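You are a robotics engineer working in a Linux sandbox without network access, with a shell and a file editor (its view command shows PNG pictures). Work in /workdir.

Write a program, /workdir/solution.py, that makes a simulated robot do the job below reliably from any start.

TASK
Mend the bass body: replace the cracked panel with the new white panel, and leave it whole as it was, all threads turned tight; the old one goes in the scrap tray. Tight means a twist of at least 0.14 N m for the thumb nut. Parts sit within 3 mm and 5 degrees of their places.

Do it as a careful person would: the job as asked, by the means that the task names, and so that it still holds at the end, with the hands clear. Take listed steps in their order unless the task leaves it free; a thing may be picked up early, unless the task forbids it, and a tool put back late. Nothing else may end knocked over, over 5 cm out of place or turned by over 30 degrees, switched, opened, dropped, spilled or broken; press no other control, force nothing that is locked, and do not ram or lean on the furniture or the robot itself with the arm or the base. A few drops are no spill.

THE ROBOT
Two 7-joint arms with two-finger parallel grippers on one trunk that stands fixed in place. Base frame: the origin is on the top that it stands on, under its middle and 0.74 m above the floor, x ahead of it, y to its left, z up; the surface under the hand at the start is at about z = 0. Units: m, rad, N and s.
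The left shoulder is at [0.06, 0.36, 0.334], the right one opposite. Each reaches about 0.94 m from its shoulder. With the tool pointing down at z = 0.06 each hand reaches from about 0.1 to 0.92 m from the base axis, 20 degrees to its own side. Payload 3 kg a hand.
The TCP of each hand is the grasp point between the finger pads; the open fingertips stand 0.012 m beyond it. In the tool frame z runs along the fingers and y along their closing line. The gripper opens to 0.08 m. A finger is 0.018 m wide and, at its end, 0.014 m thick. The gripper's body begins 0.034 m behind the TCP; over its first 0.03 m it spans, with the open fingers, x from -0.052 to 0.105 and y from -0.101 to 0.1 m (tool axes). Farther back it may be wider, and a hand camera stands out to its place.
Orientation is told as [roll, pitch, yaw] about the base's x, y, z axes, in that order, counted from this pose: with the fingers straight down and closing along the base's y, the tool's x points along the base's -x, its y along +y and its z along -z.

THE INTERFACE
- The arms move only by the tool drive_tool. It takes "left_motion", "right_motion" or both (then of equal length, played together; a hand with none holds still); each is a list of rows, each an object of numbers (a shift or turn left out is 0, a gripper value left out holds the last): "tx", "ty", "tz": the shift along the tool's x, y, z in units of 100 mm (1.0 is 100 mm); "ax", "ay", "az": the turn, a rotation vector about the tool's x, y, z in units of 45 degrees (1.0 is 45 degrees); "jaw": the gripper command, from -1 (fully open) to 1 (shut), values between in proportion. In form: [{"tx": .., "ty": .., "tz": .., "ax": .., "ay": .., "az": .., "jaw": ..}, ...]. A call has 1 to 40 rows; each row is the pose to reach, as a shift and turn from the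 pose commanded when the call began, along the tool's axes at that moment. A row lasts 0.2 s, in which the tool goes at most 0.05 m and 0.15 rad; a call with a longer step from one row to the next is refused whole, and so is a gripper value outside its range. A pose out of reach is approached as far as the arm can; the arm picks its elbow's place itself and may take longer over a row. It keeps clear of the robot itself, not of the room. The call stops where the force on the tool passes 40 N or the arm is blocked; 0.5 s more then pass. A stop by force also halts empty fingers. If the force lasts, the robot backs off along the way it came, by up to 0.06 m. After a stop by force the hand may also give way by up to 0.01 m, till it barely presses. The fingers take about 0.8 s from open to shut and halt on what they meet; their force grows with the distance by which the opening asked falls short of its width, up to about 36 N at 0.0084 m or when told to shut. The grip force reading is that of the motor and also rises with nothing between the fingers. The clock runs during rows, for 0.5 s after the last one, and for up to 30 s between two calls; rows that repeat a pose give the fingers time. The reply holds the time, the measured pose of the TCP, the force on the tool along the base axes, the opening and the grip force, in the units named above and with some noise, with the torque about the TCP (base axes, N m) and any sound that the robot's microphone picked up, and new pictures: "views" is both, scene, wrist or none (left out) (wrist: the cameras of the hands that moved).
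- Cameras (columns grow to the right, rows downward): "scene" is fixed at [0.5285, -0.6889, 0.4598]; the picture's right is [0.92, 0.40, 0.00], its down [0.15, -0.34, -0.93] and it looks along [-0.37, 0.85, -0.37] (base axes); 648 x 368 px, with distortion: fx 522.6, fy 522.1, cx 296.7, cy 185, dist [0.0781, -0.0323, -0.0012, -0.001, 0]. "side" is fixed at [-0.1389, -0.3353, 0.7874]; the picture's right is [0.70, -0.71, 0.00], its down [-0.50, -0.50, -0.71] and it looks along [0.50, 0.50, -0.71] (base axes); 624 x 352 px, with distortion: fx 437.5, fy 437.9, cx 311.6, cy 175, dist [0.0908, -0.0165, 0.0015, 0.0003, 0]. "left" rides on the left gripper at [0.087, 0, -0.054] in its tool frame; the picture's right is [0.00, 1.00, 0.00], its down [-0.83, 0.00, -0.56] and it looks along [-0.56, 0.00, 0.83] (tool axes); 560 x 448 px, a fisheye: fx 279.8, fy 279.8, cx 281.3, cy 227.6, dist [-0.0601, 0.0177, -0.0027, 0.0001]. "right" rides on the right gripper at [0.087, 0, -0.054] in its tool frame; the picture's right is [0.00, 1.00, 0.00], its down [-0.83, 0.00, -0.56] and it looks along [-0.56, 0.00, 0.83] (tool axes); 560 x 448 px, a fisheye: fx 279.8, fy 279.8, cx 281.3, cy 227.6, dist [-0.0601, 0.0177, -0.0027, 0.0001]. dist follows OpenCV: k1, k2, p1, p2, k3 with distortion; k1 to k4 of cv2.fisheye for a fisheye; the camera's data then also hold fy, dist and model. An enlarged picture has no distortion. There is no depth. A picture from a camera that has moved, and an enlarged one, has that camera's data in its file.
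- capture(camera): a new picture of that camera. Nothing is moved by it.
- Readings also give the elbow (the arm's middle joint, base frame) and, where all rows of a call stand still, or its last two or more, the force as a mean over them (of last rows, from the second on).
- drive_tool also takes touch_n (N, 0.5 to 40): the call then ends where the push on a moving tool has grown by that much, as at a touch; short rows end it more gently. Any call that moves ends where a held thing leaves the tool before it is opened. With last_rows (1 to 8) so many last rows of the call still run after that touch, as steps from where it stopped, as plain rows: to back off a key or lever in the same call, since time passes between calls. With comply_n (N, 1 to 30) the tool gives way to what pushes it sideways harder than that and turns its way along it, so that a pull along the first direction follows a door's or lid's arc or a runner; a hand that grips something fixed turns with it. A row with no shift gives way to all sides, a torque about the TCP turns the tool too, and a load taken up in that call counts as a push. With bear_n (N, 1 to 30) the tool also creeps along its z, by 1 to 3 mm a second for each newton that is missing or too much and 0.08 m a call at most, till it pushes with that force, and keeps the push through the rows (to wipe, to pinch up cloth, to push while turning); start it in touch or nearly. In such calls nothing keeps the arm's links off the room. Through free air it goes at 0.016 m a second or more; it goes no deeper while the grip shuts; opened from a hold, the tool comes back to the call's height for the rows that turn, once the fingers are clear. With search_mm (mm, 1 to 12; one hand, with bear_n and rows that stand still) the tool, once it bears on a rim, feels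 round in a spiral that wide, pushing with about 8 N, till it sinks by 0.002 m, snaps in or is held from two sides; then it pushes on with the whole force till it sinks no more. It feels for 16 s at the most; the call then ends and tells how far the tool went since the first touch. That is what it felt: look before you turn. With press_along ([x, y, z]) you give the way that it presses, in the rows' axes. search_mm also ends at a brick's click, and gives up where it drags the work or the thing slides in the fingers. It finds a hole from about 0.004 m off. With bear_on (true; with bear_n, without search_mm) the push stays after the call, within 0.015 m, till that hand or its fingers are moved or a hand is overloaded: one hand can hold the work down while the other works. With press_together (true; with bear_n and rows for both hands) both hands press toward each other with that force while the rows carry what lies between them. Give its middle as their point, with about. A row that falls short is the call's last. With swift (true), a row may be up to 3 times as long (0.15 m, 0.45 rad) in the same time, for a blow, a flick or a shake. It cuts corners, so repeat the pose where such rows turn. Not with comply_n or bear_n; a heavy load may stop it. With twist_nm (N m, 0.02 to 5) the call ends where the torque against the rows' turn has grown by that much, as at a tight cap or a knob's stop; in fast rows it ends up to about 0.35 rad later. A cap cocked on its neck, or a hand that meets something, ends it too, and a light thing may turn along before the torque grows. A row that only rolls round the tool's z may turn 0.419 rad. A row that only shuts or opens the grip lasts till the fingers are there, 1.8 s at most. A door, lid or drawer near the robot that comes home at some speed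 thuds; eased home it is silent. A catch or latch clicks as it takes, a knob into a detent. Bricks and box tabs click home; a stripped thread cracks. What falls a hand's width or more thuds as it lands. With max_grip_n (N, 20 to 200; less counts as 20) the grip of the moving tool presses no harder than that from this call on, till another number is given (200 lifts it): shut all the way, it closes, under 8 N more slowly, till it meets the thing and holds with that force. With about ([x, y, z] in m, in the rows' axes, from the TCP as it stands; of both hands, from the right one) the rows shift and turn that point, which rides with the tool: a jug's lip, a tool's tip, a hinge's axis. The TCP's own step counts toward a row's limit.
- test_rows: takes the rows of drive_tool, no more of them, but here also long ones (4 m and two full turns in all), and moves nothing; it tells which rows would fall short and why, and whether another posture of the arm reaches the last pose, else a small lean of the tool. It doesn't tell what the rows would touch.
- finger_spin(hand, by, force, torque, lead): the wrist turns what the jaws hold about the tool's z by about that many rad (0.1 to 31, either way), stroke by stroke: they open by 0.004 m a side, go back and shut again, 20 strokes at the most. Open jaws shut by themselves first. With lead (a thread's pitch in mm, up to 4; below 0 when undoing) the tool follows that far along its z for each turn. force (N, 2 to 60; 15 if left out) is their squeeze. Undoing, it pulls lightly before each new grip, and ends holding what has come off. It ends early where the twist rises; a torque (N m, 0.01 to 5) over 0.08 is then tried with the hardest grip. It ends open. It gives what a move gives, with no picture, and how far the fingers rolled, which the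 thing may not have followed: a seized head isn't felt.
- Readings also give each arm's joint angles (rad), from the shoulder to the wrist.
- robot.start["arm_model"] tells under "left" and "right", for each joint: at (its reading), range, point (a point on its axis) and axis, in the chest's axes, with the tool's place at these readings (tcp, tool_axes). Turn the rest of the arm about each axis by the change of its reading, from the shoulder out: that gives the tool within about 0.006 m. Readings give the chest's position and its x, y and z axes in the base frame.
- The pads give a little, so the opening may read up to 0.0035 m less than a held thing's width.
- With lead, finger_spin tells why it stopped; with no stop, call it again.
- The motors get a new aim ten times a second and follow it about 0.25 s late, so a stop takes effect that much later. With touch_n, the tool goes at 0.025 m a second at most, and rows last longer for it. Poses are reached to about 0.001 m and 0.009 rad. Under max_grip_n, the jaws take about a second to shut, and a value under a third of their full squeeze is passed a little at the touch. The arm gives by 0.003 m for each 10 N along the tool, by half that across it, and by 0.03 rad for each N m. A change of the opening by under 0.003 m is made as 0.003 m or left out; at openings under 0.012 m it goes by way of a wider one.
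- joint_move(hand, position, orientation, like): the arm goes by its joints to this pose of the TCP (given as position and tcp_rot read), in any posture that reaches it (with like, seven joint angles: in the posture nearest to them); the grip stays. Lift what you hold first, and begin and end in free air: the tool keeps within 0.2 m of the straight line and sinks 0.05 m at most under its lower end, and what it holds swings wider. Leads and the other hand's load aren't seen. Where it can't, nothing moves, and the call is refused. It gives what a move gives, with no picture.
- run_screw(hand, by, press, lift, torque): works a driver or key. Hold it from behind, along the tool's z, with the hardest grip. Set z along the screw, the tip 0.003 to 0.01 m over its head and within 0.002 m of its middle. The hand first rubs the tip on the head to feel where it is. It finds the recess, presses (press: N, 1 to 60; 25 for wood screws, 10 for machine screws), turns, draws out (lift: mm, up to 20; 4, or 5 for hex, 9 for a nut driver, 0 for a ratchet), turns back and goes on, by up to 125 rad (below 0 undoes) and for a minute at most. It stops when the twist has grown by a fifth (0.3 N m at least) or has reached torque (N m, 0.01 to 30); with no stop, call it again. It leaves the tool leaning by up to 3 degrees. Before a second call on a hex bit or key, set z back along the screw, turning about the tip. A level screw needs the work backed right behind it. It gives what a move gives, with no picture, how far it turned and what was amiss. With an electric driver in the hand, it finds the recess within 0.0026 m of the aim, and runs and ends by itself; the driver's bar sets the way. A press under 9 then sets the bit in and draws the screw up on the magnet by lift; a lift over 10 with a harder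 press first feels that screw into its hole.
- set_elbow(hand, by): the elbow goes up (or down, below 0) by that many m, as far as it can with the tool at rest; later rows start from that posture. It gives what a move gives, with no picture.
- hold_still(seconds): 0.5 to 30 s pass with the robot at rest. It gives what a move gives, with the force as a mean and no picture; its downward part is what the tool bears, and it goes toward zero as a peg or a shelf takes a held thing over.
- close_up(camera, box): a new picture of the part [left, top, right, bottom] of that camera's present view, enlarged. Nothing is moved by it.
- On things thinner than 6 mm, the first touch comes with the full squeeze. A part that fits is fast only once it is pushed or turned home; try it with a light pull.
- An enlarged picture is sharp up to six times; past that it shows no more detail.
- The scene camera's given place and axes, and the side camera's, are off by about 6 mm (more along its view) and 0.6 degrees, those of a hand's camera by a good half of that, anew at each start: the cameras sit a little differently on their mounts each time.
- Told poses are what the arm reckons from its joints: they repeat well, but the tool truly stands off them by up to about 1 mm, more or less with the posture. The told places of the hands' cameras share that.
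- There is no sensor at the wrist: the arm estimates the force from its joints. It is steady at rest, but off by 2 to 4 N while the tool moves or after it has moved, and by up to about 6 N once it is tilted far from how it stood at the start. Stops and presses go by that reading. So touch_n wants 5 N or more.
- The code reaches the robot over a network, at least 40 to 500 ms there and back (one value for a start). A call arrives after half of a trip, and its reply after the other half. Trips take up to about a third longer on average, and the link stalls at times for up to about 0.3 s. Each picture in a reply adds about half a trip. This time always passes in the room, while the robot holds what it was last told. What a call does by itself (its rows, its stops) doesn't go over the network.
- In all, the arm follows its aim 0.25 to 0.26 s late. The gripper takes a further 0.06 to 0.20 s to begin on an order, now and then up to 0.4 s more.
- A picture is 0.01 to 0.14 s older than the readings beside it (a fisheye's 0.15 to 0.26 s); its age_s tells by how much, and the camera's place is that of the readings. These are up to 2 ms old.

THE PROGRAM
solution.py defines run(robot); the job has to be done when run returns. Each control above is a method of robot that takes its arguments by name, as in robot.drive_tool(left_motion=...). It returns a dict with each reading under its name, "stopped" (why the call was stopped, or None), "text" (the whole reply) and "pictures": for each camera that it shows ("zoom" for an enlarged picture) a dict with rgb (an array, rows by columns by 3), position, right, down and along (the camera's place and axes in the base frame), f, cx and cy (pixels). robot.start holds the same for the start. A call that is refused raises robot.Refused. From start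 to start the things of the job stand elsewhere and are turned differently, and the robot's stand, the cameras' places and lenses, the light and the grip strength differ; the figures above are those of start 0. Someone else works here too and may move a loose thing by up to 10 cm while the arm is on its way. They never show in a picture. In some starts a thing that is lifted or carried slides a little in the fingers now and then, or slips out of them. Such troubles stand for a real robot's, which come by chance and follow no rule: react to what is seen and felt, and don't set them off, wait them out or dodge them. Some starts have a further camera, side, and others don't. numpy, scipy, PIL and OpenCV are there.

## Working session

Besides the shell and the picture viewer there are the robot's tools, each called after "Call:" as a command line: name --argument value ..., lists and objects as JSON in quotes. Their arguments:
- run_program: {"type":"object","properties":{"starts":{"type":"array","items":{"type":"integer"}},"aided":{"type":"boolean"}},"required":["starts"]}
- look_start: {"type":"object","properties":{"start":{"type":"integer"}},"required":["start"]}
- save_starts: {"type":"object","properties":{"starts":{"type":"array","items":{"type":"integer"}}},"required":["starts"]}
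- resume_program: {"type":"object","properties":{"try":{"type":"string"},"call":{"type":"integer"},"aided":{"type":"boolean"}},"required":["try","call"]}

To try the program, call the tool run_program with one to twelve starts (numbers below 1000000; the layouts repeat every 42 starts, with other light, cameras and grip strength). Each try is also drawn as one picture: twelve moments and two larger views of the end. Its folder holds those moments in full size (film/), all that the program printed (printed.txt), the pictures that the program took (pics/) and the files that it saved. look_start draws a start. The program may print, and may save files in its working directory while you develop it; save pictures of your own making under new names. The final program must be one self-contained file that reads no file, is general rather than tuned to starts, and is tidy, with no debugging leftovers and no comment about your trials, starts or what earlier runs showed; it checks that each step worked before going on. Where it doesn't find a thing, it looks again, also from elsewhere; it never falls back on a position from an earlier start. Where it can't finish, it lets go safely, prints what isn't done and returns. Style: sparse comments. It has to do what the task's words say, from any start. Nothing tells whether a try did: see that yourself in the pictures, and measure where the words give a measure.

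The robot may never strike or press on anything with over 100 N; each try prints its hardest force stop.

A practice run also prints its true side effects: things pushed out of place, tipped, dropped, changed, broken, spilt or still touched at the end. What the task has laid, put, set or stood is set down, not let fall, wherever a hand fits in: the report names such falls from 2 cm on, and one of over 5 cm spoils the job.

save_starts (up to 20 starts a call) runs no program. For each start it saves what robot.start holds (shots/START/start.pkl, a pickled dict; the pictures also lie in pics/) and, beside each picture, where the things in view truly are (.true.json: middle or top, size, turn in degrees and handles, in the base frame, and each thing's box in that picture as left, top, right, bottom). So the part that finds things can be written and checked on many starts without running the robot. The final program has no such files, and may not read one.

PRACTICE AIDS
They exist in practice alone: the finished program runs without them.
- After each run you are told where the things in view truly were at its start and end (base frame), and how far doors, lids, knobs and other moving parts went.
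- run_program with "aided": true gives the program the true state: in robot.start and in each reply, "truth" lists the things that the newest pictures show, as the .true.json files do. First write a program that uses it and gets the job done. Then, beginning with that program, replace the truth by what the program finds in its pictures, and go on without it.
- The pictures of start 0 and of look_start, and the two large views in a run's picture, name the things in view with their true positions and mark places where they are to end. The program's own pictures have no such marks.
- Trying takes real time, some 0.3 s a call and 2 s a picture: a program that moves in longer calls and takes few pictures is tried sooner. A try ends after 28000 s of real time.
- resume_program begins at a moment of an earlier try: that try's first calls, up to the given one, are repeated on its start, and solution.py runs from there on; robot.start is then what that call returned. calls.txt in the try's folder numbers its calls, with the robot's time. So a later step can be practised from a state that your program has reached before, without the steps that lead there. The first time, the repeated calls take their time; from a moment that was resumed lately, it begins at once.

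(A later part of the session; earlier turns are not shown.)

```bash
cd /workdir && cat src/hand.py && ls tries 2>/dev/null | tail -5; ls
```

```text
"""Mend the bass body: swap the cracked control panel for the white one.

The left hand takes off the switch tip, knobs and thumb nuts, stands them on the body and puts them back;
the right hand moves the two panels. Things are found by fitting their outlines in the hand cameras' pictures.
"""
import math

import cv2
import numpy as np
from scipy.spatial.transform import Rotation as Rot

DOWN = np.diag([-1.0, 1.0, -1.0])
UP = np.array([0.0, 0.0, 1.0])
QUARTER = math.pi / 2
ELBOW_OUT = 0.9  # rad; close to its shoulder the arm needs the elbow turned away from the trunk


class Trouble(Exception):
    """A step did not work."""


class Slipped(Trouble):
    """The held thing has left the fingers."""


class Stuck(Trouble):
    """The arm cannot go on in its posture."""


def turn(vector):
    return Rot.from_rotvec(vector).as_matrix()


def spin(angle):
    return turn([0, 0, angle])


def nearest(angle, to, period=2 * math.pi):
    return angle + period * round((to - angle) / period)


def at(p, z):
    return np.array([p[0], p[1], z])


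def gap(a, b):
    return math.hypot(a[0] - b[0], a[1] - b[1])


def pose(place, yaw, lean=(0, 0)):
    """A pose of the tool: its place, its yaw (not wrapped) and its lean about the base's x and y."""
    return np.array([*place, yaw, *lean], float)


def axes_of(p):
    return turn([p[4], p[5], 0]) @ spin(p[3]) @ DOWN


def pose_of(place, axes, near):
    m = axes @ DOWN
    yaw = nearest(math.atan2(m[1, 0] - m[0, 1], m[0, 0] + m[1, 1]), near)
    return pose(place, yaw, Rot.from_matrix(m @ spin(-yaw)).as_rotvec()[:2])


def raised(p, height):
    return p + [0, 0, height, 0, 0, 0]


def row(start, end):
    axes = axes_of(start)
    shift = axes.T @ (end[:3] - start[:3]) * 10
    twist = Rot.from_matrix(axes.T @ axes_of(end)).as_rotvec() / (math.pi / 4)
    return dict(zip(('tx', 'ty', 'tz', 'ax', 'ay', 'az'), map(float, (*shift, *twist))))


def jaw(opening):
    return {'jaw': float(1 - opening / 0.04)}


class Hand:
    """One arm with its camera. aim is the pose last commanded, load the width of what it holds."""

    def __init__(self, robot, side):
        self.robot, self.side, self.reply = robot, side, robot.start
        self.sign = 1 if side == 'left' else -1
        self.shoulder = (0.06, 0.36 * self.sign)
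        self.aim, self.load, self.mount = self.pose, None, np.zeros(6)

    def read(self, name):
        return np.array(self.reply[f'{self.side}_{name}'], float)

    @property
    def pose(self):
        q = self.read('joint angles')
        wound = (q[6] - q[0] - q[2]) * self.sign
        return pose_of(self.read('position'), Rot.from_euler('xyz', self.read('tcp_rot')).as_matrix() @ DOWN, wound)

    @property
    def opening(self):
        return float(self.read('opening'))

    def call(self, name, **args):
        try:
            self.reply = getattr(self.robot, name)(**args)
        except self.robot.Refused as refusal:
            raise Trouble(f'a move was refused: {refusal}')
        trace(self, name, args)  #DEV
        return self.reply['stopped'] or ''

    def heard(self, sound):
        return any(line.startswith('heard') and sound in line for line in self.reply['text'].splitlines())

    def drive(self, rows, end, **args):
        """Play rows that lead to the pose end; tells whether a touch, twist or search that was asked for ended them."""
        start = self.aim
        stopped = self.call('drive_tool', **{f'{self.side}_motion': rows}, **args)
        short = 'out of reach' in self.reply['text']
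        now, scale = self.pose, np.array([1, 1, 1, 0.1, 0.1, 0.1])
        now[3] = nearest(now[3], start[3] + (end[3] - start[3]) / 2)
        felt = bool(stopped) and bool(args.keys() & {'touch_n', 'twist_nm', 'search_mm'})
        if felt:
            way = (end - start) * scale
            end = start + (end - start) * ((now - start) * scale @ way) / (way @ way + 1e-12)
        if short or (stopped and 'asked' not in stopped):
            self.aim = now
        else:
            self.aim = end + (0.3 * (now - end) if np.abs((now - end) * scale).max() < 0.002 else 0)
        if self.load and (self.opening < self.load - 0.005 or 'left the tool' in stopped):
            self.load = None
            raise Slipped('a part slipped from the fingers')
        if short:
            raise Stuck(f'the {self.side} hand cannot reach there')
        if stopped and not felt:
            raise Trouble(f'the {self.side} hand met something')
        return felt

    def move(self, *stops, step=0.035, opening=None, rest=0, touch=None, picture=False):
        """Go straight from pose to pose; with touch (N), tells whether it touched on the way."""
        path = []
        for start, end in zip((self.aim, *stops), stops):
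            way = end - start
            n = max(1, math.ceil(np.linalg.norm(way[:3]) / step), math.ceil((abs(way[3]) + math.hypot(*way[4:])) / 0.13))
            path += [start + way * i / n for i in range(1, n + 1)]
        path += path[-1:] * rest
        while path:
            count = min([40] + [max(i, 1) for i, p in enumerate(path) if abs(p[3] - self.aim[3]) > 2.9])
            part, path = path[:count], path[count:]
            rows = [{**row(self.aim, p), **({} if opening is None else jaw(opening))} for p in part]
            sabotage(self, rows, touch)  #DEV
            args = {'touch_n': touch} if touch else {'views': 'wrist'} if picture and not path else {}
            if self.drive(rows, part[-1], **args):
                return True
        return False

    def upright(self, z, yaw=None):
        """The pose straight over or under the present one, with the fingers pointing down."""
        return pose(at(self.aim, z), self.aim[3] if yaw is None else yaw)

    def settle(self, to, **args):
        self.move(to, rest=1, **args)
        for _ in range(2):
            if gap(self.pose, to) > 0.0008:
                self.move(to, rest=2)

    def heading(self, place):
        """The way from the shoulder to a place."""
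        return math.atan2(place[1] - self.shoulder[1], place[0] - self.shoulder[0])

    def back_off(self):
        """Rise, keeping from the trunk, from the wall behind the table and from the end of the arm's reach."""
        (x, y, z), yaw = self.aim[:3], self.aim[3]
        x, z = max(x, 0.3), max(z, 0.135)
        inward = self.sign * max(self.sign * y, -0.05)
        self.move(self.upright(z), pose([x, y, z], yaw), pose([min(x, 0.42), inward, 0.36], yaw))

    def swing(self, to, out=0.0):
        """Go by the joints to an upright pose in free air, ending with the elbow turned outward by about out."""
        heading = self.heading(to)
        like = [-self.sign * heading - out, -0.3, out, 2.6, 0.4 * out, 0.9, self.sign * (to[3] - heading) - 0.3 * out]
        self.call('joint_move', hand=self.side, position=to[:3].tolist(), orientation=[0, 0, float(nearest(to[3], 0))],
                  like=[float(q) for q in like])
        self.aim = self.pose

    def unwind(self):
        """Take up another posture."""
        elbow_in = self.read('joint angles')[2] < 0
        self.back_off()
        self.swing(self.aim, ELBOW_OUT * elbow_in)

    def look(self, *stops, **args):
        self.move(*stops, rest=2, picture=True, **args)
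        return View(self.reply['pictures'][self.side], self.mount, self.opening > 0.038)

    def reaches(self, poses):
        report = self.robot.test_rows(**{f'{self.side}_motion': [row(self.aim, p) for p in poses]})
        trace_test(report)  #DEV
        return 'would fall short' not in report['text']

    def open(self, opening):
        self.load = None
        self.drive([jaw(opening)], self.aim)

    def shut(self, width):
        self.drive([jaw(0)], self.aim)
        if not -0.004 < self.opening - width < 0.002:
            raise Trouble('the grasp missed')
        self.load = width

    def grip(self, to, width, slack=0.003):
        """Come down over a thing and shut on it; tells whether the fingers got to within slack of their depth."""
        self.settle(to - [*axes_of(to)[:, 2] * (self.aim[2] - to[2]), 0, 0, 0])
        if self.move(to, step=0.005, touch=10):
            if self.pose[2] > to[2] + slack:
                return False
            self.move(raised(self.aim, 0.001))
        self.shut(width)
        return True

    def probe(self, force):
        """Feel round for a bore, then push with this force."""
        self.drive([{}, {}], self.aim, bear_n=force, search_mm=5)

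    def roll(self, angle, sink=0.0, step=0.41, before=(), after=(), **args):
        """Turn about the tool's z (above 0 clockwise) while going along it by sink."""
        n = max(1, math.ceil(abs(angle) / step))
        rows = [{'az': float(angle * i / n / (math.pi / 4)), 'tz': float(sink * 10 * i / n)} for i in range(1, n + 1)]
        rows = [*before, *rows, *({**rows[-1], **extra} for extra in after)]
        return self.drive(rows, self.aim - [0, 0, sink, angle, 0, 0], **args)
__pycache__
build.sh
dev
lay.py
mont.py
pics
runs
shots
solution.py
src
src_v1
src_v2
src_v3
src_v4
src_v5
start0
v
```

```bash
cd /workdir && sed -n 1,420p src/job.py
```

```text
PANEL_MIDDLE = BODY_TOP + 0.004
TRAY_FLOOR = 0.004
GRIP = 0.014  # of the TCP over the foot of what it takes: the fingertips stay 2 mm clear
CARRY = 0.083 + GRIP  # over the posts and knobs
LOOK = 0.12
PITCH = 0.00125
LEAD = PITCH / (2 * math.pi)
STROKE = 4.0
THREAD = 39.5  # rad from the seat till a nut is free
TIGHT = 0.19
NUT_FREE = 0.060  # foot of a nut that rests on its stud
NUT_JAWS = 0.031
PANEL_WIDTH = 0.042
PANEL_JAWS = 0.049
PANEL_ASLANT = 0.0105  # opening of the fingers on the faces of a leaning panel
ALL_WAYS = np.radians([0, 90, -45, 45, -15, 75, -60, 30, 15, -75, 60, -30])
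TRIES = 8


class Part:
    """A thing to be moved; way leads over the body to the spot where it waits.

    place is None while it sits on its posts; dropped tells that it may lie anyhow, fell that it left the fingers,
    inverted that it was felt to be upside down.
    """

    def __init__(self, shape, post=0, seat=BODY_TOP, way=()):
        self.shape, self.post, self.seat, self.way = shape, post, seat, way
        self.width = 2 * shape.half[1] - 0.001
        self.jaws = self.width + 0.013
        self.place, self.dropped, self.fell, self.inverted = None, False, False, False
        self.name, self.misses = shape.name + (f' {post}' if post else ''), 0


def over(place, yaw, z):
    """The pose that puts the hand's camera straight above a place."""
    return pose(at(place, z) + spin(yaw) @ [0.087, 0, 0], yaw)


def on_body(panel, along, inward):
    """A point of the body's top, in mm from the panel's middle."""
    return panel.point(along / 1000, -inward / 1000, -0.004)


def calibrate(hand, panel, poses):
    """Learn how the hand's camera sits from looks at the panel from several sides."""
    views = [hand.look(p) for p in poses if hand.reaches([p])]
    if len(views) >= 3:
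        (panel,), mount = fit(views, [panel], LEVEL, (24, 16, 12, 8, 5, 3, 2), np.zeros(6))
        seen('calibrate', panel); log('MOUNT', mount * 1000, len(views))  #DEV
        if panel.sure > 0.6:
            hand.mount = mount
            return panel, views
    raise Trouble(f'the {hand.side} camera could not be checked on the panel')


def convinces(views, thing, credit=0):
    if thing.shape.round and np.mean([view.colour_match(thing) for view in views]) < 0.16:
        return False
    return thing.sure + credit > (0.5 if thing.shape.round else 0.6) and thing.foot > -0.006


def hunt(hand, shape, near, yaw, limits, taken=()):
    """Look for a thing about a place, ever farther off, from pairs of stands whose middle keeps within limits."""
    floors, count = ((0,), 1) if shape is TRAY else ((BODY_TOP + 0.004, 0), 8) if shape.round else ((0.004, 0.03, 0.06), 2)
    is_panel, found = shape in (OLD_PANEL, NEW_PANEL), []
    for dx, dy, z in ((0, 0, 0.17 if shape.round else 0.27), (0, 0, 0.3), (0, 0.12, 0.27), (0, -0.12, 0.27), (-0.1, 0, 0.27),
                      (0.1, 0, 0.27), (0, 0.24, 0.31), (0, -0.24, 0.31)):
        middle = near + [dx, dy, 0]
        x, y = np.clip(middle[:2], *limits)
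        stands = [pose([x + side, y, z] + spin(yaw) @ [0.02, 0, 0], yaw) for side in (-0.035, 0.035)]
        if not hand.reaches([hand.upright(z)] + stands):
            continue
        hand.move(hand.upright(max(z, hand.aim[2])))
        views = [hand.look(stand) for stand in stands]
        guesses = [guess for floor in floors for view in views[:1 + shape.round]
                   for guess in search(view, shape, middle, (z * 0.8, z * 0.7), floor + shape.half[2], count)
                   if not any(view.in_line(guess.place, place) for place in taken)]
        if is_panel:
            guesses += [guess for floor in (BODY_TOP, 0) for guess in
                        search(views[1], shape, middle, (z * 0.8, z * 0.7), floor + shape.half[1], on_edge=True)]
        for guess in sorted(guesses, key=lambda thing: 2 * gap(thing.place, near) * shape.round - thing.sure)[:12]:
            thing = in_any_attitude(views, guess)
            seen('cand', thing)  #DEV
            if convinces(views, thing) and not any(views[0].in_line(thing.place, place) for place in taken):
                found.append(thing)
                if thing.sure > 0.8:
                    break
        if any(thing.sure > 0.8 or not is_panel for thing in found):
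            break
    if not found:
        raise Trouble(f'the {shape.name} was not found')
    return max(found, key=lambda thing: thing.sure)


class Controls:
    """The left hand's work: switch tip, knobs and thumb nuts."""

    def __init__(self, hand):
        self.hand, self.panel = hand, None
        self.parts = [Part(TIP, 0, 0.057, [(-50, 38), (42, 40), (82, 183)]),
                      Part(KNOB, 1, 0.062, [(42, 40), (39, 136)]),
                      Part(KNOB, 2, 0.062, [(74, 136)]),
                      Part(KNOB, 3, 0.062, [(109, 136)]),
                      Part(NUT, 1, 0.052, [(42, 40), (42, 87)]),
                      Part(NUT, 2, 0.052, [(77, 87)]),
                      Part(NUT, 3, 0.052, [(112, 87)])]

    @property
    def yaw(self):
        return nearest(self.panel.yaw, -QUARTER, math.pi)

    def post(self, part):
        return self.panel.point(POSTS[part.post], 0, 0)

    def seated(self, part):
        return at(self.post(part), part.seat + part.shape.half[2])

    def where(self, part):
        return self.seated(part) if part.place is None else part.place

    def above(self, place, z):
        return pose(at(place, z), self.yaw)

    def find_panel(self, shape):
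        self.hand.move(self.hand.upright(max(self.hand.aim[2], 0.25)))
        for middle in ([0.30, -0.08], [0.32, -0.22], [0.40, -0.05], [0.32, 0.05]):
            view = self.hand.look(pose(at(middle, 0.30), -QUARTER))
            guesses = search(view, shape, middle, (0.25, 0.25), PANEL_MIDDLE, 3)
            panel = best_fit([view], guesses, LEVEL) if guesses else None
            seen('find_panel', panel)  #DEV
            if panel and panel.sure > 0.5:
                return Thing(shape, panel.place, spin(nearest(panel.yaw, self.panel.yaw if self.panel else QUARTER, math.pi)))
        raise Trouble(f'the {shape.name} was not found on the body')

    def survey(self):
        self.panel = self.find_panel(OLD_PANEL)
        yaws = self.yaw + np.array([QUARTER, 0, -QUARTER, -2.6])
        self.panel, views = calibrate(self.hand, self.panel, [pose(at(self.panel.place, 0.15), y) for y in yaws])
        ends = fit(views, [Thing(TIP, self.panel.point(u, 0, 0.019)) for u in (POSTS[0], POSTS[-1])], UPRIGHT)
        if ends[1].sure > ends[0].sure:
            self.panel.axes = spin(self.panel.yaw + math.pi)
        self.hand.move(self.above(self.panel.place, 0.15))

    def watch_post(self, part):
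        """Look at a post from close by, and follow the body if it has shifted."""
        for _ in range(2):
            stand = self.above(self.post(part) + spin(self.yaw) @ [0.04, 0, 0], LOOK)
            view = self.hand.look(stand, opening=part.jaws)
            panel = best_fit([view], [self.panel], LEVEL * [1, 1, 0, 0, 0, 0.2])
            seen('watch', panel)  #DEV
            if panel.sure > 0.6 and gap(panel.place, self.panel.place) < 0.004:
                self.panel = panel
                return view
            self.panel = self.find_panel(self.panel.shape)
            self.panel = best_fit([self.hand.look(self.above(self.panel.place, 0.15))], [self.panel], LEVEL)
        raise Trouble('the panel is not seen well on the body')

    def sits(self, part, thing):
        return gap(thing.place, self.post(part)) < 0.003 and math.sin(thing.tilt) < 0.3

    def on_post(self, part):
        """The part as seen on its post from two sides, or None."""
        views = [self.watch_post(part), self.hand.look(self.above(self.post(part) - spin(self.yaw) @ [0.012, 0, 0], LOOK))]
        thing = best_fit(views, [Thing(part.shape, self.seated(part) + UP * z) for z in (0, 0.004, 0.008)], LOOSE)
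        seen('on post', thing)  #DEV
        return thing if thing.sure > (0.72 if part.dropped else 0.55) and self.sits(part, thing) else None

    def sight(self, part):
        """The part as it is now seen, on its post or elsewhere."""
        if part.dropped or part.place is None:
            thing = self.on_post(part)
            if thing:
                return thing
            part.place, part.dropped = self.where(part), True
        else:
            self.watch_post(part)
        return self.find(part)

    def find(self, part):
        """Where a loose part is, and how it stands or lies."""
        hand = self.hand
        if not part.dropped:
            guess = Thing(part.shape, at(part.place, BODY_TOP + part.shape.half[2]))
            views = [hand.look(over(guess.place, self.yaw, LOOK), opening=part.jaws), hand.look(self.above(guess.place, LOOK))]
            thing = best_fit(views, [guess], LOOSE)
            seen('standing', thing)  #DEV
            part.dropped = thing.sure < 0.6 or abs(thing.foot - BODY_TOP) > 0.003
        if part.dropped:
            thing, views = self.track_down(part)
            part.place = thing.place
        if part.shape is KNOB and thing.tilt < 0.15 and views[0].sees_bore(thing):
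            return best_fit(views, [thing.flipped()], LOOSE)
        if part.shape is NUT:  # alike either way up; a half-turned one has its top to the right
            top = thing.axes[:, 2]
            return thing.flipped() if (top[1] > 0 if thing.lies else (top[2] < 0) != part.inverted) else thing
        return thing

    def track_down(self, part):
        """Hunt for a part that has strayed, and make sure of it from close by."""
        hand = self.hand
        taken = [self.where(p) for p in self.parts if p is not part and (part.shape, p.shape) != (KNOB, NUT)]
        for _ in range(3):
            thing = hunt(hand, part.shape, part.place, self.yaw, ((0.235, -0.22), (self.panel.place[0] + 0.205, 0.6)), taken)
            taken.append(thing.place)
            x, y, _ = thing.place - self.panel.place
            if x > (0.24 if y < 0.12 else 0.14):
                continue  # too near the wall or the leaflet
            z = max(thing.foot + 0.07, 0.11)
            stands = [self.above(thing.place + spin(self.yaw) @ shift, z)
                      for shift in ([0.087, 0, 0], [0.05, math.copysign(0.045, 0.06 - x), 0], [0, 0, 0])]
            stands = [stand for stand in stands if hand.reaches([self.above(stand, hand.aim[2]), stand])]
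            if stands:
                hand.move(self.above(stands[0], hand.aim[2]), opening=part.jaws)
                views = [hand.look(stand) for stand in stands]
                thing = in_any_attitude(views, thing)
                seen('found', thing)  #DEV
                if convinces(views, thing, 0.2 if gap(thing.place, part.place) < 0.04 else 0):
                    return thing, views
        raise Trouble(f'the {part.name} was not found')

    def room(self, part, place, yaw):
        """How far the fingers would stay from the posts, the panel and the other parts while they grip at a place."""
        rounds = [(self.where(p), p.shape.half[0]) for p in self.parts if p is not part]
        rounds += [(self.panel.point(u, 0, 0), HOLE) for u in POSTS]
        if part.shape.round and place[2] < PANEL_MIDDLE + 0.0055:
            rounds += [(self.panel.point(u, 0, 0), PANEL_WIDTH / 2) for u in np.linspace(-0.08, 0.08, 17)]
        x, y, _ = np.abs((np.array([middle for middle, _ in rounds]) - place) @ spin(yaw)).T
        outside = np.maximum([x - 0.009, np.maximum(part.width / 2 - y, y - part.jaws / 2 - 0.014)], 0)
        return np.min(np.hypot(*outside) - [radius for _, radius in rounds])

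    def take(self, part, thing, yaws, slack=0.003):
        """Grip a part, trying the roomiest of these yaws; tells whether the fingers got down."""
        hand = self.hand
        foot = BODY_TOP if abs(thing.foot - BODY_TOP) < 0.003 else thing.foot
        yaws = sorted(yaws, key=lambda yaw: -min(self.room(part, thing.place, yaw), 0.003))[:4]
        for yaw in np.roll(yaws, -part.misses):
            part.misses += 1
            high = pose(at(thing.place, max(foot + GRIP + 0.02, CARRY)), yaw)
            endwise = abs(spin(yaw)[:, 1] @ thing.axes[:, 2]) > 0.8
            hand.move(high, opening=part.jaws)
            if hand.grip(pose(at(thing.place, foot + GRIP), yaw), 2 * part.shape.half[2] if endwise else part.width, slack):
                part.misses = 0
                return True
            hand.move(high)
        return False

    def take_on_post(self, part, thing):
        if not self.take(part, thing, [self.yaw]):
            raise Trouble(f'the fingers have no room at the {part.name}')

    def take_loose(self, part, thing, yaws, slack=0.003):
        """Like take; a part that has strayed is first lifted gently, lest the fingers hold a post."""
        hand, taken = self.hand, self.take(part, thing, yaws, slack)
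        if taken and part.dropped and hand.move(raised(hand.aim, 0.006), step=0.002, touch=15):
            hand.open(part.jaws)
            raise Trouble(f'the {part.name} is not loose')
        return taken

    def pick_up(self, part, thing):
        """Lift a loose part upright; tells how far its middle is from the TCP."""
        hand = self.hand
        for _ in range(5):
            if thing.tilt < 0.15 and self.take_loose(part, thing, self.yaw + ALL_WAYS):
                offset = (thing.place - hand.pose[:3]) @ axes_of(hand.aim)[:, 0]
                hand.move(hand.upright(CARRY), hand.upright(CARRY, self.yaw), step=0.015)
                return offset * axes_of(hand.aim)[:, 0]
            self.set_upright(part, thing)
            thing = self.find(part)
        raise Trouble(f'the {part.name} does not stand')

    def set_upright(self, part, thing):
        """Move a part to a clear place; if it lies or is upside down, grip it anew from a slant and turn it up."""
        hand, top = self.hand, thing.axes[:, 2]
        heading = math.atan2(top[1], top[0]) if math.sin(thing.tilt) > 0.15 else self.yaw
        yaws = heading + (np.array([0, 0.3, -0.3, QUARTER]) if thing.lies else ALL_WAYS)
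        slack = max(thing.place[2] - thing.foot - 0.001, 0.003)  # the fingertips must get down to its middle
        if not self.take_loose(part, thing, [nearest(yaw, -QUARTER, math.pi) for yaw in yaws], slack):
            raise Trouble(f'the fingers have no room at the {part.name}')
        ahead = axes_of(hand.aim)[:, 0] @ top
        bench, high = on_body(self.panel, -90, 178), CARRY + 0.012
        slants = [(-QUARTER, 0.53), (QUARTER, 0.85)]  # the camera leaves less room on its side
        (yaw, lean), (last_yaw, last_lean) = slants[::-1] if thing.lies and ahead < 0 else slants
        hand.move(hand.upright(high), pose(at(bench, high), hand.aim[3]), pose(at(bench, high), yaw), step=0.015)
        self.touch_down(pose(at(bench, BODY_TOP + GRIP), yaw))
        if abs(ahead) > 0.5 if thing.lies else top[2] < 0:
            hand.open(part.width + 0.005)
            hand.move(pose(at(bench + [0, 0.005, 0], BODY_TOP + 0.016), yaw, (-lean, 0)), rest=1)
            hand.shut(part.width)
            hand.move(raised(hand.aim, 0.015), hand.upright(CARRY), hand.upright(CARRY, last_yaw), step=0.015)
            self.touch_down(pose(at(bench, BODY_TOP + GRIP), last_yaw, (-last_lean, 0)))
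        hand.open(part.jaws)
        part.place, part.dropped, part.inverted = bench, True, False
        hand.move(raised(hand.aim, 0.04), hand.upright(LOOK + 0.02), hand.upright(LOOK + 0.02, self.yaw))

    def touch_down(self, to):
        self.hand.move(raised(to, 0.016), step=0.02)
        if not self.hand.move(raised(to, -0.008), step=0.002, touch=5):
            raise Trouble('a part found no rest on the body')

    def stand(self, part):
        """Carry the held part to its spot on the body and set it down."""
        hand, way = self.hand, [on_body(self.panel, *point) for point in part.way]
        way = way if gap(hand.aim, self.post(part)) < 0.02 else way[-1:]
        hand.move(hand.upright(CARRY), *[self.above(point, CARRY) for point in way], step=0.02)
        self.touch_down(self.above(way[-1], BODY_TOP + GRIP))
        hand.open(part.jaws)
        guess = Thing(part.shape, way[-1] + UP * part.shape.half[2])
        thing = best_fit([hand.look(hand.upright(LOOK))], [guess], UPRIGHT)
        seen('stood', thing)  #DEV
        part.place = thing.place
        if thing.sure < 0.5:
            part.dropped = True
            raise Trouble(f'the {part.name} does not stand')

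    def strokes(self, part, count, way, lead=LEAD, **args):
        """Turn a nut stroke by stroke, way 1 tightening; with twist_nm it ends early where the nut is felt to bind."""
        hand, post, binds = self.hand, self.post(part), 0
        start = hand.heading(post) - 0.8 + way * STROKE / 2  # centred in the wrist's range
        z = part.seat + GRIP + (way > 0) * STROKE * lead
        hand.open(NUT_JAWS)
        hand.settle(pose(at(post, z), hand.aim[3]), step=0.005)
        for _ in range(count):
            hand.roll(hand.aim[3] - start, hand.aim[2] - z, before=[jaw(NUT_JAWS)], after=[{}, {}, jaw(0)])
            if abs(hand.opening - part.width) > 0.003:
                raise Trouble(f'the fingers do not hold the {part.name}')
            binds += hand.roll(way * STROKE, way * STROKE * lead, **args)
            if binds > 1:
                break

    def comes_free(self, part):
        """Turn the held nut back a little, and try to lift it."""
        hand, part.place = self.hand, None
        hand.roll(-1.5, -1.5 * LEAD)
        if not hand.move(raised(hand.aim, 0.008), step=0.002, touch=9):
            part.place = hand.aim[:3]
        return part.place is not None

    def unscrew(self, part, thing):
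        hand = self.hand
        if part.dropped:
            self.take_on_post(part, thing)
            if self.comes_free(part):
                return
        else:
            hand.move(self.above(self.post(part), CARRY))
        for count in (math.ceil(THREAD / STROKE), 1, 2, 4, 6):
            self.strokes(part, count, -1)
            hand.roll(hand.aim[3] - self.yaw + 1.5, hand.aim[2] - NUT_FREE - GRIP, before=[jaw(NUT_JAWS)], after=[{}])
            hand.shut(part.width)
            if self.comes_free(part):
                return
        raise Trouble(f'the {part.name} does not come off')

    def screw_on(self, part):
        hand = self.hand
        self.strokes(part, int(THREAD / STROKE - 0.7), 1, twist_nm=0.3)
        for _ in range(5):
            hand.open(NUT_JAWS)
            hand.roll(hand.aim[3] - self.yaw)
            hand.settle(self.above(self.post(part), part.seat + GRIP + 0.002), step=0.005)
            stopped = hand.call('finger_spin', hand=hand.side, by=10, force=15, torque=TIGHT, lead=PITCH * 1000)
            hand.aim = hand.pose
            if 'torque asked' in stopped:
                self.strokes(part, 2, 1, lead=0, step=0.2)  # a last nip; the pads slip before the thread can suffer
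                return
        raise Trouble(f'the {part.name} does not get tight')

    def pull_off(self, part, thing):
        hand, part.place = self.hand, None
        if part.shape is NUT:
            self.unscrew(part, thing)
        else:
            self.take_on_post(part, thing if part.dropped else Thing(part.shape, at(thing.place, self.seated(part)[2])))
        hand.move(hand.upright(CARRY - 0.005), step=0.005)
        if hand.read('ft_force')[2] < -12:
            part.place = None
            hand.move(hand.upright(part.seat + GRIP), step=0.005)
            raise Trouble(f'the {part.name} does not come off')
        part.place = hand.aim[:3]

    def take_off(self, part):
        thing = self.sight(part)
        if self.sits(part, thing):
            self.pull_off(part, thing)
        else:
            self.pick_up(part, thing)
        self.stand(part)

    def bring(self, part, thing):
        """Pick a loose part up and hold it just over its post."""
        hand = self.hand
        place = self.post(part) - self.pick_up(part, thing)
        way = [] if part.dropped else [on_body(self.panel, *point) for point in part.way[-2::-1]]
        hand.move(*[self.above(point, CARRY) for point in way + [place]], step=0.02)
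        hand.settle(self.above(place, CARRY - 0.003))

    def put_on(self, part):
        hand, thing = self.hand, self.sight(part)
        sits = self.sits(part, thing)
        if sits:
            self.take_on_post(part, thing)
        else:
            self.bring(part, thing)
        if part.shape is NUT:
            if not sits or self.comes_free(part):
                self.lower_nut(part)
            self.screw_on(part)
        else:
            self.press(part)
        fast = part.shape is NUT or hand.heard('snap')
        hand.open(part.jaws)
        hand.move(hand.upright(LOOK), hand.upright(LOOK, self.yaw))
        thing = self.on_post(part)
        if thing.foot > part.seat + 0.004 if thing else not fast:
            raise Trouble(f'the {part.name} is not seated')

    def lower_nut(self, part):
```

```bash
cd /workdir && sed -n 420,900p src/job.py
```

```text
    def lower_nut(self, part):
        hand, rest = self.hand, NUT_FREE + GRIP
        hand.move(hand.upright(rest - 0.006), step=0.002, touch=6)
        if hand.pose[2] > rest + 0.007:
            hand.probe(8)
        log('THREAD', part.name, hand.pose[2])  #DEV
        if hand.pose[2] > rest + 0.007:
            raise Trouble(f'the {part.name} does not go onto its post')
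        part.inverted = hand.pose[2] < rest - 0.004  # the thread catches only one way up
        if part.inverted:
            raise Trouble(f'the {part.name} is upside down')
        part.place = None

    def press(self, part):
        hand, home = self.hand, part.seat + GRIP
        hand.move(hand.upright(home - 0.02), step=0.002, touch=22)
        log('THREAD', part.name, hand.pose[2], hand.heard('snap'))  #DEV
        if not hand.heard('snap'):
            hand.probe(28)
            log('THREAD', 'probe', hand.pose[2], hand.heard('snap'))  #DEV
        if hand.heard('snap') or hand.pose[2] < home + 0.005:
            part.place = None
        if not hand.heard('snap') and hand.pose[2] > home + 0.001:
            raise Trouble(f'the {part.name} does not snap home')

    def recover(self, part=None):
        """After a trouble: leave the hand empty and clear of the work."""
        hand = self.hand
        if hand.load and part.place is not None:
            self.stand(part)
        hand.open(max(hand.opening + 0.004, part.jaws if part else 0))
        if hand.aim[2] < 0.1:
            hand.move(raised(hand.aim, 0.02), hand.upright(max(hand.aim[2] + 0.02, LOOK)))
        if part:
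            hand.move(hand.upright(hand.aim[2], self.yaw))

    def make_room(self):
        self.hand.move(self.hand.upright(0.2), pose([0.42, 0.30, 0.38], 0), pose([0.36, 0.60, 0.42], 0))

    def stand_clear(self):
        self.hand.move(self.hand.upright(0.2))

    def come_back(self):
        self.panel.shape = NEW_PANEL
        self.hand.move(pose([0.42, 0.30, 0.38], 0), self.above(self.panel.place, 0.25))


class Panels:
    """The right hand's work: the two panels. posts is the pose that a panel has on the body."""

    def __init__(self, hand, controls):
        self.hand, self.controls = hand, controls
        self.old, self.new = Part(OLD_PANEL), Part(NEW_PANEL)
        self.posts = self.tray = self.held = self.taken_at = None

    def survey(self):
        rough = self.controls.panel
        near, panel = rough.place + [0.045, 0.045, 0], Thing(OLD_PANEL, rough.place, spin(nearest(rough.yaw, QUARTER, math.pi)))
        self.hand.swing(pose(at(near, 0.28), 0), ELBOW_OUT * (gap(rough.place, self.hand.shoulder) < 0.34))
        poses = [pose(at(near, 0.16), panel.yaw + a) for a in (-QUARTER, 0, QUARTER)]
        self.posts, _ = calibrate(self.hand, panel, poses + [over(panel.place, panel.yaw, 0.15)])
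        self.new.place = self.posts.point(0.29, 0.03, 0)
        self.tray = self.find(TRAY, self.posts.point(0.32, -0.1, 0))

    def find(self, shape, near):
        if self.hand.aim[0] < 0.3:
            self.hand.move(self.hand.upright(0.135), pose([0.3, self.hand.aim[1], 0.135], self.hand.aim[3]))
        thing = hunt(self.hand, shape, near, QUARTER, ((0.335, -0.6), (self.posts.place[0] + 0.165, 0.6)))
        if thing.axes[1, 0] < 0:
            thing.axes = thing.axes @ spin(math.pi)
        seen('found', thing)  #DEV
        return thing

    def in_tray(self):
        return Thing(OLD_PANEL, at(self.tray.place, TRAY_FLOOR + 0.004), self.tray.axes, POSTS)

    def holding(self, panel, along):
        """The tool's pose on a panel, so far along it from its middle; it follows a sideways tilt only part way."""
        axes = panel.axes @ turn([np.clip(panel.roll, -0.35, 0.35) - panel.roll, 0, 0])
        return pose_of(panel.point(along, 0, 0) + axes[:, 2] * (GRIP - 0.004), axes @ DOWN, QUARTER)

    def placing(self, goal):
        """The tool's pose that brings the held panel to a goal."""
        axes = goal.axes @ self.held.axes.T
        return pose_of(goal.place - axes @ self.held.place, axes, QUARTER)

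    def approach(self, grip):
        """The way down to a grip, which keeps the wrist off the other shoulder."""
        return [pose([max(grip[0], 0.3), grip[1], 0.135], grip[3]), pose(at(grip, 0.135), grip[3], grip[4:])]

    def holds(self, part, panel, blocked):
        """Places along a panel to grip it at, the best first: roomy, central and far from where the fingers were stopped."""
        def cost(along):
            room = self.controls.room(part, panel.point(along, 0, 0), panel.yaw)
            return abs(along) - 3 * min([abs(along - b) for b in blocked] or [0]) - 100 * min(room, 0.002)

        return sorted((a for a in np.arange(-0.072, 0.073, 0.012) if all(abs(a - b) > 0.02 for b in blocked)), key=cost)

    def can_hold(self, along, *panels):
        grips = [self.holding(panel, along) for panel in panels]
        margins = [pose(at(p, z) + [-0.002, side, 0], p[3], p[4:])
                   for p in grips for side in (0.005, -0.005) for z in (0.135, p[2] - 0.004, 0.135)]
        return self.hand.reaches(self.approach(grips[0]) + margins)

    def locate(self, part):
        """Find a loose panel, and lay it flat if it stands on its edge."""
        for _ in range(3):
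            panel = self.find(part.shape, part.place)
            if not panel.on_edge:
                return panel
            self.lay_flat(part, panel)
        raise Trouble(f'the {part.name} does not lie flat')

    def lay_flat(self, part, panel):
        """Take a panel that stands on its edge by its faces, between the posts, and lay it aside face up."""
        hand, yaw = self.hand, nearest(panel.yaw, QUARTER, math.pi)
        face = panel.axes[:, 2] * math.copysign(1, panel.axes[2, 2])
        if face[2] < 0.15 and face @ (panel.place - self.posts.place) < 0:  # it has tipped off the posts
            face = -face
        between = nearest((self.posts.place - panel.place) @ panel.axes[:, 0], 0, POST_PITCH)
        for along in sorted(between + np.array([0, -POST_PITCH, POST_PITCH]), key=abs):
            self.taken_at = pose(panel.point(along, math.copysign(0.016, panel.roll), 0) + UP * 0.006, yaw)
            if hand.reaches(self.approach(self.taken_at) + [self.taken_at]):
                hand.move(*self.approach(self.taken_at), opening=0.036)
                side = -math.copysign(QUARTER, face @ spin(yaw)[:, 1])
                self.held = Thing(part.shape, [along, 0, 0.022], DOWN @ turn([side, 0, 0]))
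                if hand.grip(self.taken_at, PANEL_ASLANT):
                    return self.lay_aside(part)
                hand.move(self.approach(self.taken_at)[1])
        raise Trouble(f'the {part.name} cannot be gripped where it stands')

    def lay_aside(self, part):
        """Lay the held panel on a clear part of the body; one held on edge is left leaning, and tips flat."""
        hand, side = self.hand, round((DOWN @ self.held.axes)[2, 1])
        goal = Thing(part.shape, on_body(self.controls.panel, -40, 190), self.posts.axes @ turn([side * 1.17, 0, 0]), POSTS)
        goal.place[2] += BODY_TOP - goal.foot
        rise = CARRY + 0.029 * abs(side) - hand.aim[2]
        if rise > 0.006:
            hand.move(raised(hand.aim, rise), step=0.008)
        self.lay(part, goal, 0.04)

    def take(self, part, panel, goal, play):
        """Look closely at a panel and lift it, if possible with a hold that also serves the goal (tells whether so)."""
        hand, blocked = self.hand, []
        for _ in range(4):
            along, serves = next(((a, len(ends) > 1) for ends in ([panel, goal], [panel]) for a in self.holds(part, panel, blocked)
                                  if self.can_hold(a, *ends)), (None, False))
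            if along is None:
                break
            hand.move(self.approach(self.holding(panel, along))[0], opening=PANEL_JAWS)
            views = []
            for height, side in ((0.11, 0.04 * part.dropped), (0.045, 0)):
                grip = self.holding(panel, along)
                views.append(hand.look(grip + [side, 0, min(height, 0.16 - grip[2]), 0, 0, 0]))
                before, panel = panel, best_fit(views, [panel], play, WIDE)
                seen('take', panel)  #DEV
                if panel.sure < 0.55 or gap(panel.place, before.place) > 0.012:
                    part.place, part.dropped = before.place, True
                    raise Trouble(f'the {part.name} is not where it was')
            if self.taken_at is None:
                self.posts = panel
            part.place, self.taken_at = panel.place, self.holding(panel, along)
            self.held = Thing(part.shape, [along, 0, GRIP - 0.004], DOWN, POSTS)
            if hand.grip(self.taken_at, PANEL_WIDTH):
                hand.move(raised(hand.aim, 0.012), hand.upright(max(CARRY, hand.aim[2] + 0.035)), step=0.006)
                return serves
            blocked.append(along)
            hand.move(raised(hand.aim, 0.02), self.approach(hand.aim)[1])
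        raise Trouble(f'the {part.name} cannot be gripped where it lies')

    def watch_held(self, to, via=()):
        """Go to a pose and measure there how the panel sits in the tool."""
        view = self.hand.look(*via, to, step=0.025)
        now = self.hand.pose
        axes = axes_of(now)
        guess = Thing(self.held.shape, now[:3] + axes @ self.held.place, axes @ self.held.axes, POSTS)
        best = best_fit([view], [guess], IN_HAND, WIDE)
        if best.sure < 0.8:
            best = best_fit([view], [guess.shifted(np.array([u, 0, 0, 0, pitch, 0])) for u in (0, -0.008, 0.008, -0.016, 0.016)
                                     for pitch in (0, -0.15, 0.15)], IN_HAND, WIDE)
        seen('held', best)  #DEV
        if best.sure < 0.5:
            raise Trouble(f'the {best.shape.name} is not seen well in the hand')
        self.held = Thing(best.shape, axes.T @ (best.place - now[:3]), axes.T @ best.axes, POSTS)
        return view

    def lay(self, part, goal, slack=0.014):
        """Set the held panel down within slack of a goal's height; tells whether it is seen to lie there."""
        hand, down = self.hand, self.placing(goal)
        hand.move(pose(at(down, hand.aim[2]), down[3], down[4:]), raised(down, 0.021 + slack), step=0.025)
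        if not hand.move(raised(down, -slack), step=0.003, touch=6) or hand.pose[2] > down[2] + slack:
            raise Trouble(f'the {part.name} found no rest')
        hand.open(PANEL_JAWS)
        panel = best_fit([hand.look(raised(hand.aim, 0.1))], [Thing(part.shape, goal.place, goal.axes, POSTS)], TILTED, WIDE)
        seen('laid', panel)  #DEV
        part.place, part.dropped = goal.place, True
        return panel.sure > 0.5 and gap(panel.place, goal.place) < 0.015 and abs(panel.place[2] - goal.place[2]) < 0.005

    def may_stay(self, part, panel, goal, margins):
        """Whether a panel lies at its goal; one that fell there is first set down anew."""
        fell, part.fell = part.fell, False
        return not fell and np.all(np.abs((panel.place - goal.place) @ goal.axes) < margins)

    def scrap(self, part):
        if self.taken_at is None:
            if part.dropped:
                panel = self.find(part.shape, part.place)
                self.posts = Thing(part.shape, at(panel.place, PANEL_MIDDLE), spin(panel.yaw))
            self.take(part, self.posts, self.in_tray(), LEVEL)
        else:
            panel = self.locate(part)
            if gap(panel.place, self.tray.place) > 0.2:
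                self.tray = self.find(TRAY, self.tray.place)
            if self.may_stay(part, panel, self.in_tray(), (0.03, 0.03, 0.006)):
                return
            if not self.take(part, panel, self.in_tray(), FREE):
                raise Trouble(f'the {part.name} needs another hold')
        past_body = self.placing(self.posts.shifted(np.array([0.235, -0.015, 0, 0, 0, 0])))
        hover = raised(self.placing(self.in_tray()), 0.042)
        turning = past_body if gap(self.taken_at, self.posts.place) < 0.08 else hover
        view = self.watch_held(hover, via=[pose(at(turning, self.hand.aim[2]), turning[3])])
        tray = best_fit([view], [self.tray], LEVEL * [0, 1, 0, 0, 0, 1], WIDE)  # only its long sides show
        seen('tray', tray)  #DEV
        if tray.sure < 0.25 or gap(tray.place, self.tray.place) > 0.008:
            raise Trouble('the scrap tray is not where it was')
        if not self.lay(part, self.in_tray()):
            raise Trouble(f'the {part.name} does not lie in the tray')

    def mount(self, part):
        hand, panel = self.hand, self.locate(part)
        if panel.tilt < 0.03 and self.may_stay(part, panel, self.posts, (0.003, 0.003, 0.004)):
            return
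        if not self.take(part, panel, self.posts, FREE if part.dropped else TILTED):
            raise Trouble(f'the {part.name} needs another hold')
        hover = CARRY - GRIP - BODY_TOP
        for shift in ((0, 0), (0, 0), (0.001, 0), (-0.001, 0), (0, 0.001), (0, -0.001), (0.003, 0), (-0.003, 0)):
            self.watch_held(raised(self.placing(self.posts), hover))
            down = self.placing(self.posts.shifted(np.array([*shift, 0, 0, 0, 0])))
            hand.settle(raised(down, hover - 0.004))
            hand.move(raised(down, -0.006), step=0.002, touch=7)
            log('INSERT', shift, hand.pose[2] - down[2])  #DEV
            if hand.pose[2] < down[2] + 0.004:
                break
            hand.move(raised(down, hover), step=0.01)
        else:
            raise Trouble(f'the {part.name} does not go over the posts')
        hand.open(PANEL_JAWS + 0.004)
        part.place, part.dropped = self.posts.place, True
        views = [hand.look(raised(hand.aim, 0.045)), hand.look(raised(hand.aim, 0.06))]
        panel = best_fit(views, [Thing(part.shape, self.posts.place, self.posts.axes)], TILTED)
        seen('mounted', panel)  #DEV
        if panel.sure < 0.6 or np.linalg.norm(panel.place - self.posts.place) > 0.003:
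            raise Trouble(f'the {part.name} does not lie on the body')

    def recover(self, part=None):
        """After a trouble: leave the hand empty and clear of the work."""
        hand = self.hand
        if hand.load and np.linalg.norm(hand.aim[:3] - self.taken_at[:3]) > 0.008:
            self.lay_aside(part)
        hand.open(max(hand.opening + 0.004, PANEL_JAWS))
        hand.move(raised(hand.aim, 0.01), hand.upright(max(hand.aim[2], 0.135)))
        if part and part.place is not None:
            part.dropped = True

    def make_room(self):
        self.hand.back_off()
        self.hand.swing(pose([0.42, -0.48, 0.36], QUARTER))


def attempt(worker, step, *part):
    """Do a step, and after a trouble clear up and try again from what is then seen."""
    trouble = None
    for _ in range(TRIES):
        try:
            if trouble:
                print(f'Trying again, as {trouble}.')
                worker.recover(*part)
            if isinstance(trouble, Stuck):
                worker.hand.unwind()
            return step(*part)
        except Trouble as new_trouble:
            trouble = new_trouble
            log('TROUBLE', step.__name__, trouble)  #DEV
            if isinstance(trouble, Slipped):
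                part[0].place, part[0].dropped, part[0].fell = worker.hand.aim[:3], True, True
    raise trouble


def withdraw(hand):
    """Set down whatever is held, let go and rise."""
    try:
        if hand.load:
            hand.move(pose(at(hand.aim, 0.012), hand.aim[3], hand.aim[4:]), step=0.004, touch=6)
    except Trouble:
        pass
    try:
        hand.open(min(hand.opening + 0.008, 0.08))
        hand.move(hand.upright(max(hand.aim[2], 0.135)))
    except Trouble as trouble:
        print('The hand is not clear:', trouble)


def plan(robot):
    controls = Controls(Hand(robot, 'left'))
    panels = Panels(Hand(robot, 'right'), controls)
    return [('', controls, controls.hand.back_off), ('', panels, panels.make_room), ('find the body', controls, controls.survey),
            *[(f'take off the {p.name}', controls, controls.take_off, p) for p in controls.parts],
            ('', controls, controls.make_room), ('find the scrap tray', panels, panels.survey),
            ('scrap the cracked panel', panels, panels.scrap, panels.old),
            ('fit the white panel', panels, panels.mount, panels.new),
            ('', panels, panels.make_room), ('', controls, controls.come_back),
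            *[(f'put on the {p.name}', controls, controls.put_on, p) for p in reversed(controls.parts)],
            ('', controls, controls.stand_clear)]


def run(robot):
    steps = plan(robot)
    while steps:
        _, worker, *step = steps[0]
        try:
            attempt(worker, *step)
        except Exception as trouble:
            withdraw(worker.hand)
            print(f'Stopped, as {trouble}. Not done:', '; '.join(words for words, *_ in steps if words) or 'raise the hand')
            return
        steps.pop(0)
        _SAB['n'] = 0  #DEV
    print('Done.')
```

```bash
cd /workdir && ls runs | tail -5; ls runs/060* ; cat dev/res.sh dev/ctx.sh build.sh
```

```text
060_start157
060_start158
060_start159
061_start150
062_start150
runs/060_start148:
calls.txt
film
film.png
pics
printed.txt
solution.py

runs/060_start149:
calls.txt
film
film.png
pics
printed.txt
solution.py

runs/060_start150:
calls.txt
film
film.png
pics
printed.txt
solution.py

runs/060_start151:
calls.txt
film
film.png
pics
printed.txt
solution.py

runs/060_start152:
calls.txt
film
film.png
pics
printed.txt
solution.py

runs/060_start153:
calls.txt
film
film.png
pics
printed.txt
solution.py

runs/060_start154:
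calls.txt
film
film.png
pics
printed.txt
solution.py

runs/060_start155:
calls.txt
film
film.png
pics
printed.txt
solution.py

runs/060_start156:
calls.txt
film
film.png
pics
printed.txt
solution.py

runs/060_start157:
calls.txt
film
film.png
pics
printed.txt
solution.py

runs/060_start158:
calls.txt
film
film.png
pics
printed.txt
solution.py

runs/060_start159:
calls.txt
film
film.png
pics
printed.txt
solution.py
#!/bin/bash
for d in runs/$1_start${2:-*}; do echo "== $d $(tail -1 $d/printed.txt | cut -c1-70)"; grep -n "FELL\|TROUBLE\|RESULT\|SETUP" $d/log.txt | sed 's/^[0-9]*:RESULT [0-9]* ok /=/; s/\.0//g; s/, /,/g; s/TROUBLE [a-z_]* /!/; s/FELL //; s/switch \|dome \|thumb \|the //g; s/\] [-0-9]* /]t/' | cut -c1-60 | tr '\n' ' '; echo; done
#!/bin/bash
# usage: ctx.sh run pattern before after [nth]
f=runs/$1/log.txt; L=$(grep -n "$2" $f | sed -n "${5:-1}p" | cut -d: -f1); sed -n "$((L-$3)),$((L+$4))p" $f | sed 's/stopped in row \([0-9]*\) ([a-z]* hand): /STOP\1 /; s/the force on the tool changed by as much as was asked; the c*/touch/; s/, /,/g; s/  */ /g' | cut -c1-${W:-200}
#!/bin/bash
cd /workdir
if [ "$1" = final ]; then cat src/hand.py src/view.py src/job.py | grep -v '#DEV' > solution.py
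else cat src/hand.py src/dev.py src/view.py src/job.py $1 > solution.py; fi
python3 -m py_compile solution.py && python3 -m pyflakes solution.py 2>/dev/null
true
```

```bash
cd /workdir && for s in 150 152 154; do echo == $s; cat runs/060_start$s/printed.txt | cut -c1-200; head -3 runs/060_start$s/calls.txt | cut -c1-250; grep -c . runs/060_start$s/calls.txt; grep -i -n "stop\|40 N" runs/060_start$s/calls.txt | head -5 | cut -c1-200; done
```

```text
== 150
Trying again, as the right hand met something.
Done.
1 2.0 s drive_tool
2 3.6 s drive_tool
3 6.5 s joint_move
447
== 152
Done.
1 2.2 s drive_tool
2 4.1 s drive_tool
3 7.5 s joint_move
414
== 154
Done.
1 2.1 s drive_tool
2 3.6 s drive_tool
3 6.8 s joint_move
422
```

```bash
cd /workdir && cat src/dev.py | head -120
```

```text
_LOG = open('log.txt', 'w')
_N = [0]
_T = {}
def log(*a):
    _LOG.write(' '.join(str(np.round(x, 4).tolist()) if isinstance(x, (np.ndarray, float, np.floating)) else str(x) for x in a) + '\n'); _LOG.flush()
def trace_test(r):
    _N[0] += 1; log(f'  #{_N[0]} test', r['text'][:150])
def trace(h, name, args):
    r = h.reply; _N[0] += 1
    a = {k: v for k, v in args.items() if not k.endswith('motion') and k != 'hand'}
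    heard = [l[:140] for l in r['text'].split('\n') if 'heard' in l or 'short' in l]
    p = h.pose; held = ''
    ts = [t for t in r.get('truth', []) if 'centre' in t]
    if ts:
        t = min(ts, key=lambda t: np.linalg.norm(np.array(t['centre']) - p[:3] + [0, 0, 0.008]))
        if h.load: held = f"HELD {t['name']} {np.round(axes_of(p).T @ (t['centre'] - p[:3]) * 1000).astype(int).tolist()} y{t['yaw']:.0f} t{t['tilt']}"
        _T['all'] = ts
    log(f"  #{_N[0]} t{r['time_s']} {h.side[0]}", p[:3], np.round(p[3:], 3), 'F', h.read('ft_force'), 'Mz', h.read('moment')[2], 'op', h.opening, h.read('finger_force'), *a.values(), str(r['stopped'] or '')[:90], heard or '', held, 'Q', np.round(h.read('joint angles'), 1))
def seen(tag, t):
    if t is None: return log('SEE', tag, None)
    ts = [k for k in _T.get('all', []) if k['name'] == t.shape.name]; e = ''
    if ts:
        k = min(ts, key=lambda k: np.linalg.norm(k['centre'] - t.place)); e = f"err {np.round((t.place - k['centre']) * 1000, 1).tolist()} true yaw {k['yaw']} tilt {k['tilt']}"
    log('SEE', tag, t.shape.name, t.place, 'yaw', round(math.degrees(t.yaw), 1), 'tilt', round(math.degrees(math.acos(min(1, t.axes[2, 2])))), 'sure', round(t.sure, 2), 'sw', round(getattr(t, 'swell', 0), 2), e)
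_SAB = {'left': 0, 'right': 0, 'n': 0, 'rng': np.random.default_rng()}
def sabotage(h, rows, touch):
    if not h.load or _SAB['n'] >= (2 if h.side == 'left' else 3):
        return
    hits = np.flatnonzero(_SAB['rng'].random(len(rows)) < _SAB[h.side] * (0.3 if touch else 1))
    if len(hits) == 0:
        return
    _SAB['n'] += 1
    k = hits[0]; log('SABOTAGE row', k, 'of', len(rows))
    rows = rows[:k + 1]
    h.call('drive_tool', **{h.side + '_motion': rows}, **({'touch_n': touch} if touch else {}))
    h.load = None
    h.call('drive_tool', **{h.side + '_motion': [jaw(h.opening + 0.006)]})
    h.call('hold_still', seconds=1.0)
    p = h.pose
    near = [t for t in h.reply.get('truth', []) if 'centre' in t and 'body' not in t['name'] and 'tray' not in t['name'] and gap(t['centre'], p) < 0.12]
    log('FELL', [(t['name'][:7], t['centre'], t['yaw'], t['tilt']) for t in sorted(near, key=lambda t: gap(t['centre'], p))[:2]])
    h.aim = p
    raise Slipped('a part slipped from the fingers')
```

```bash
cd /workdir && diff -r src src_v5 && ./build.sh && wc -l solution.py
```

```text
1359 solution.py
```

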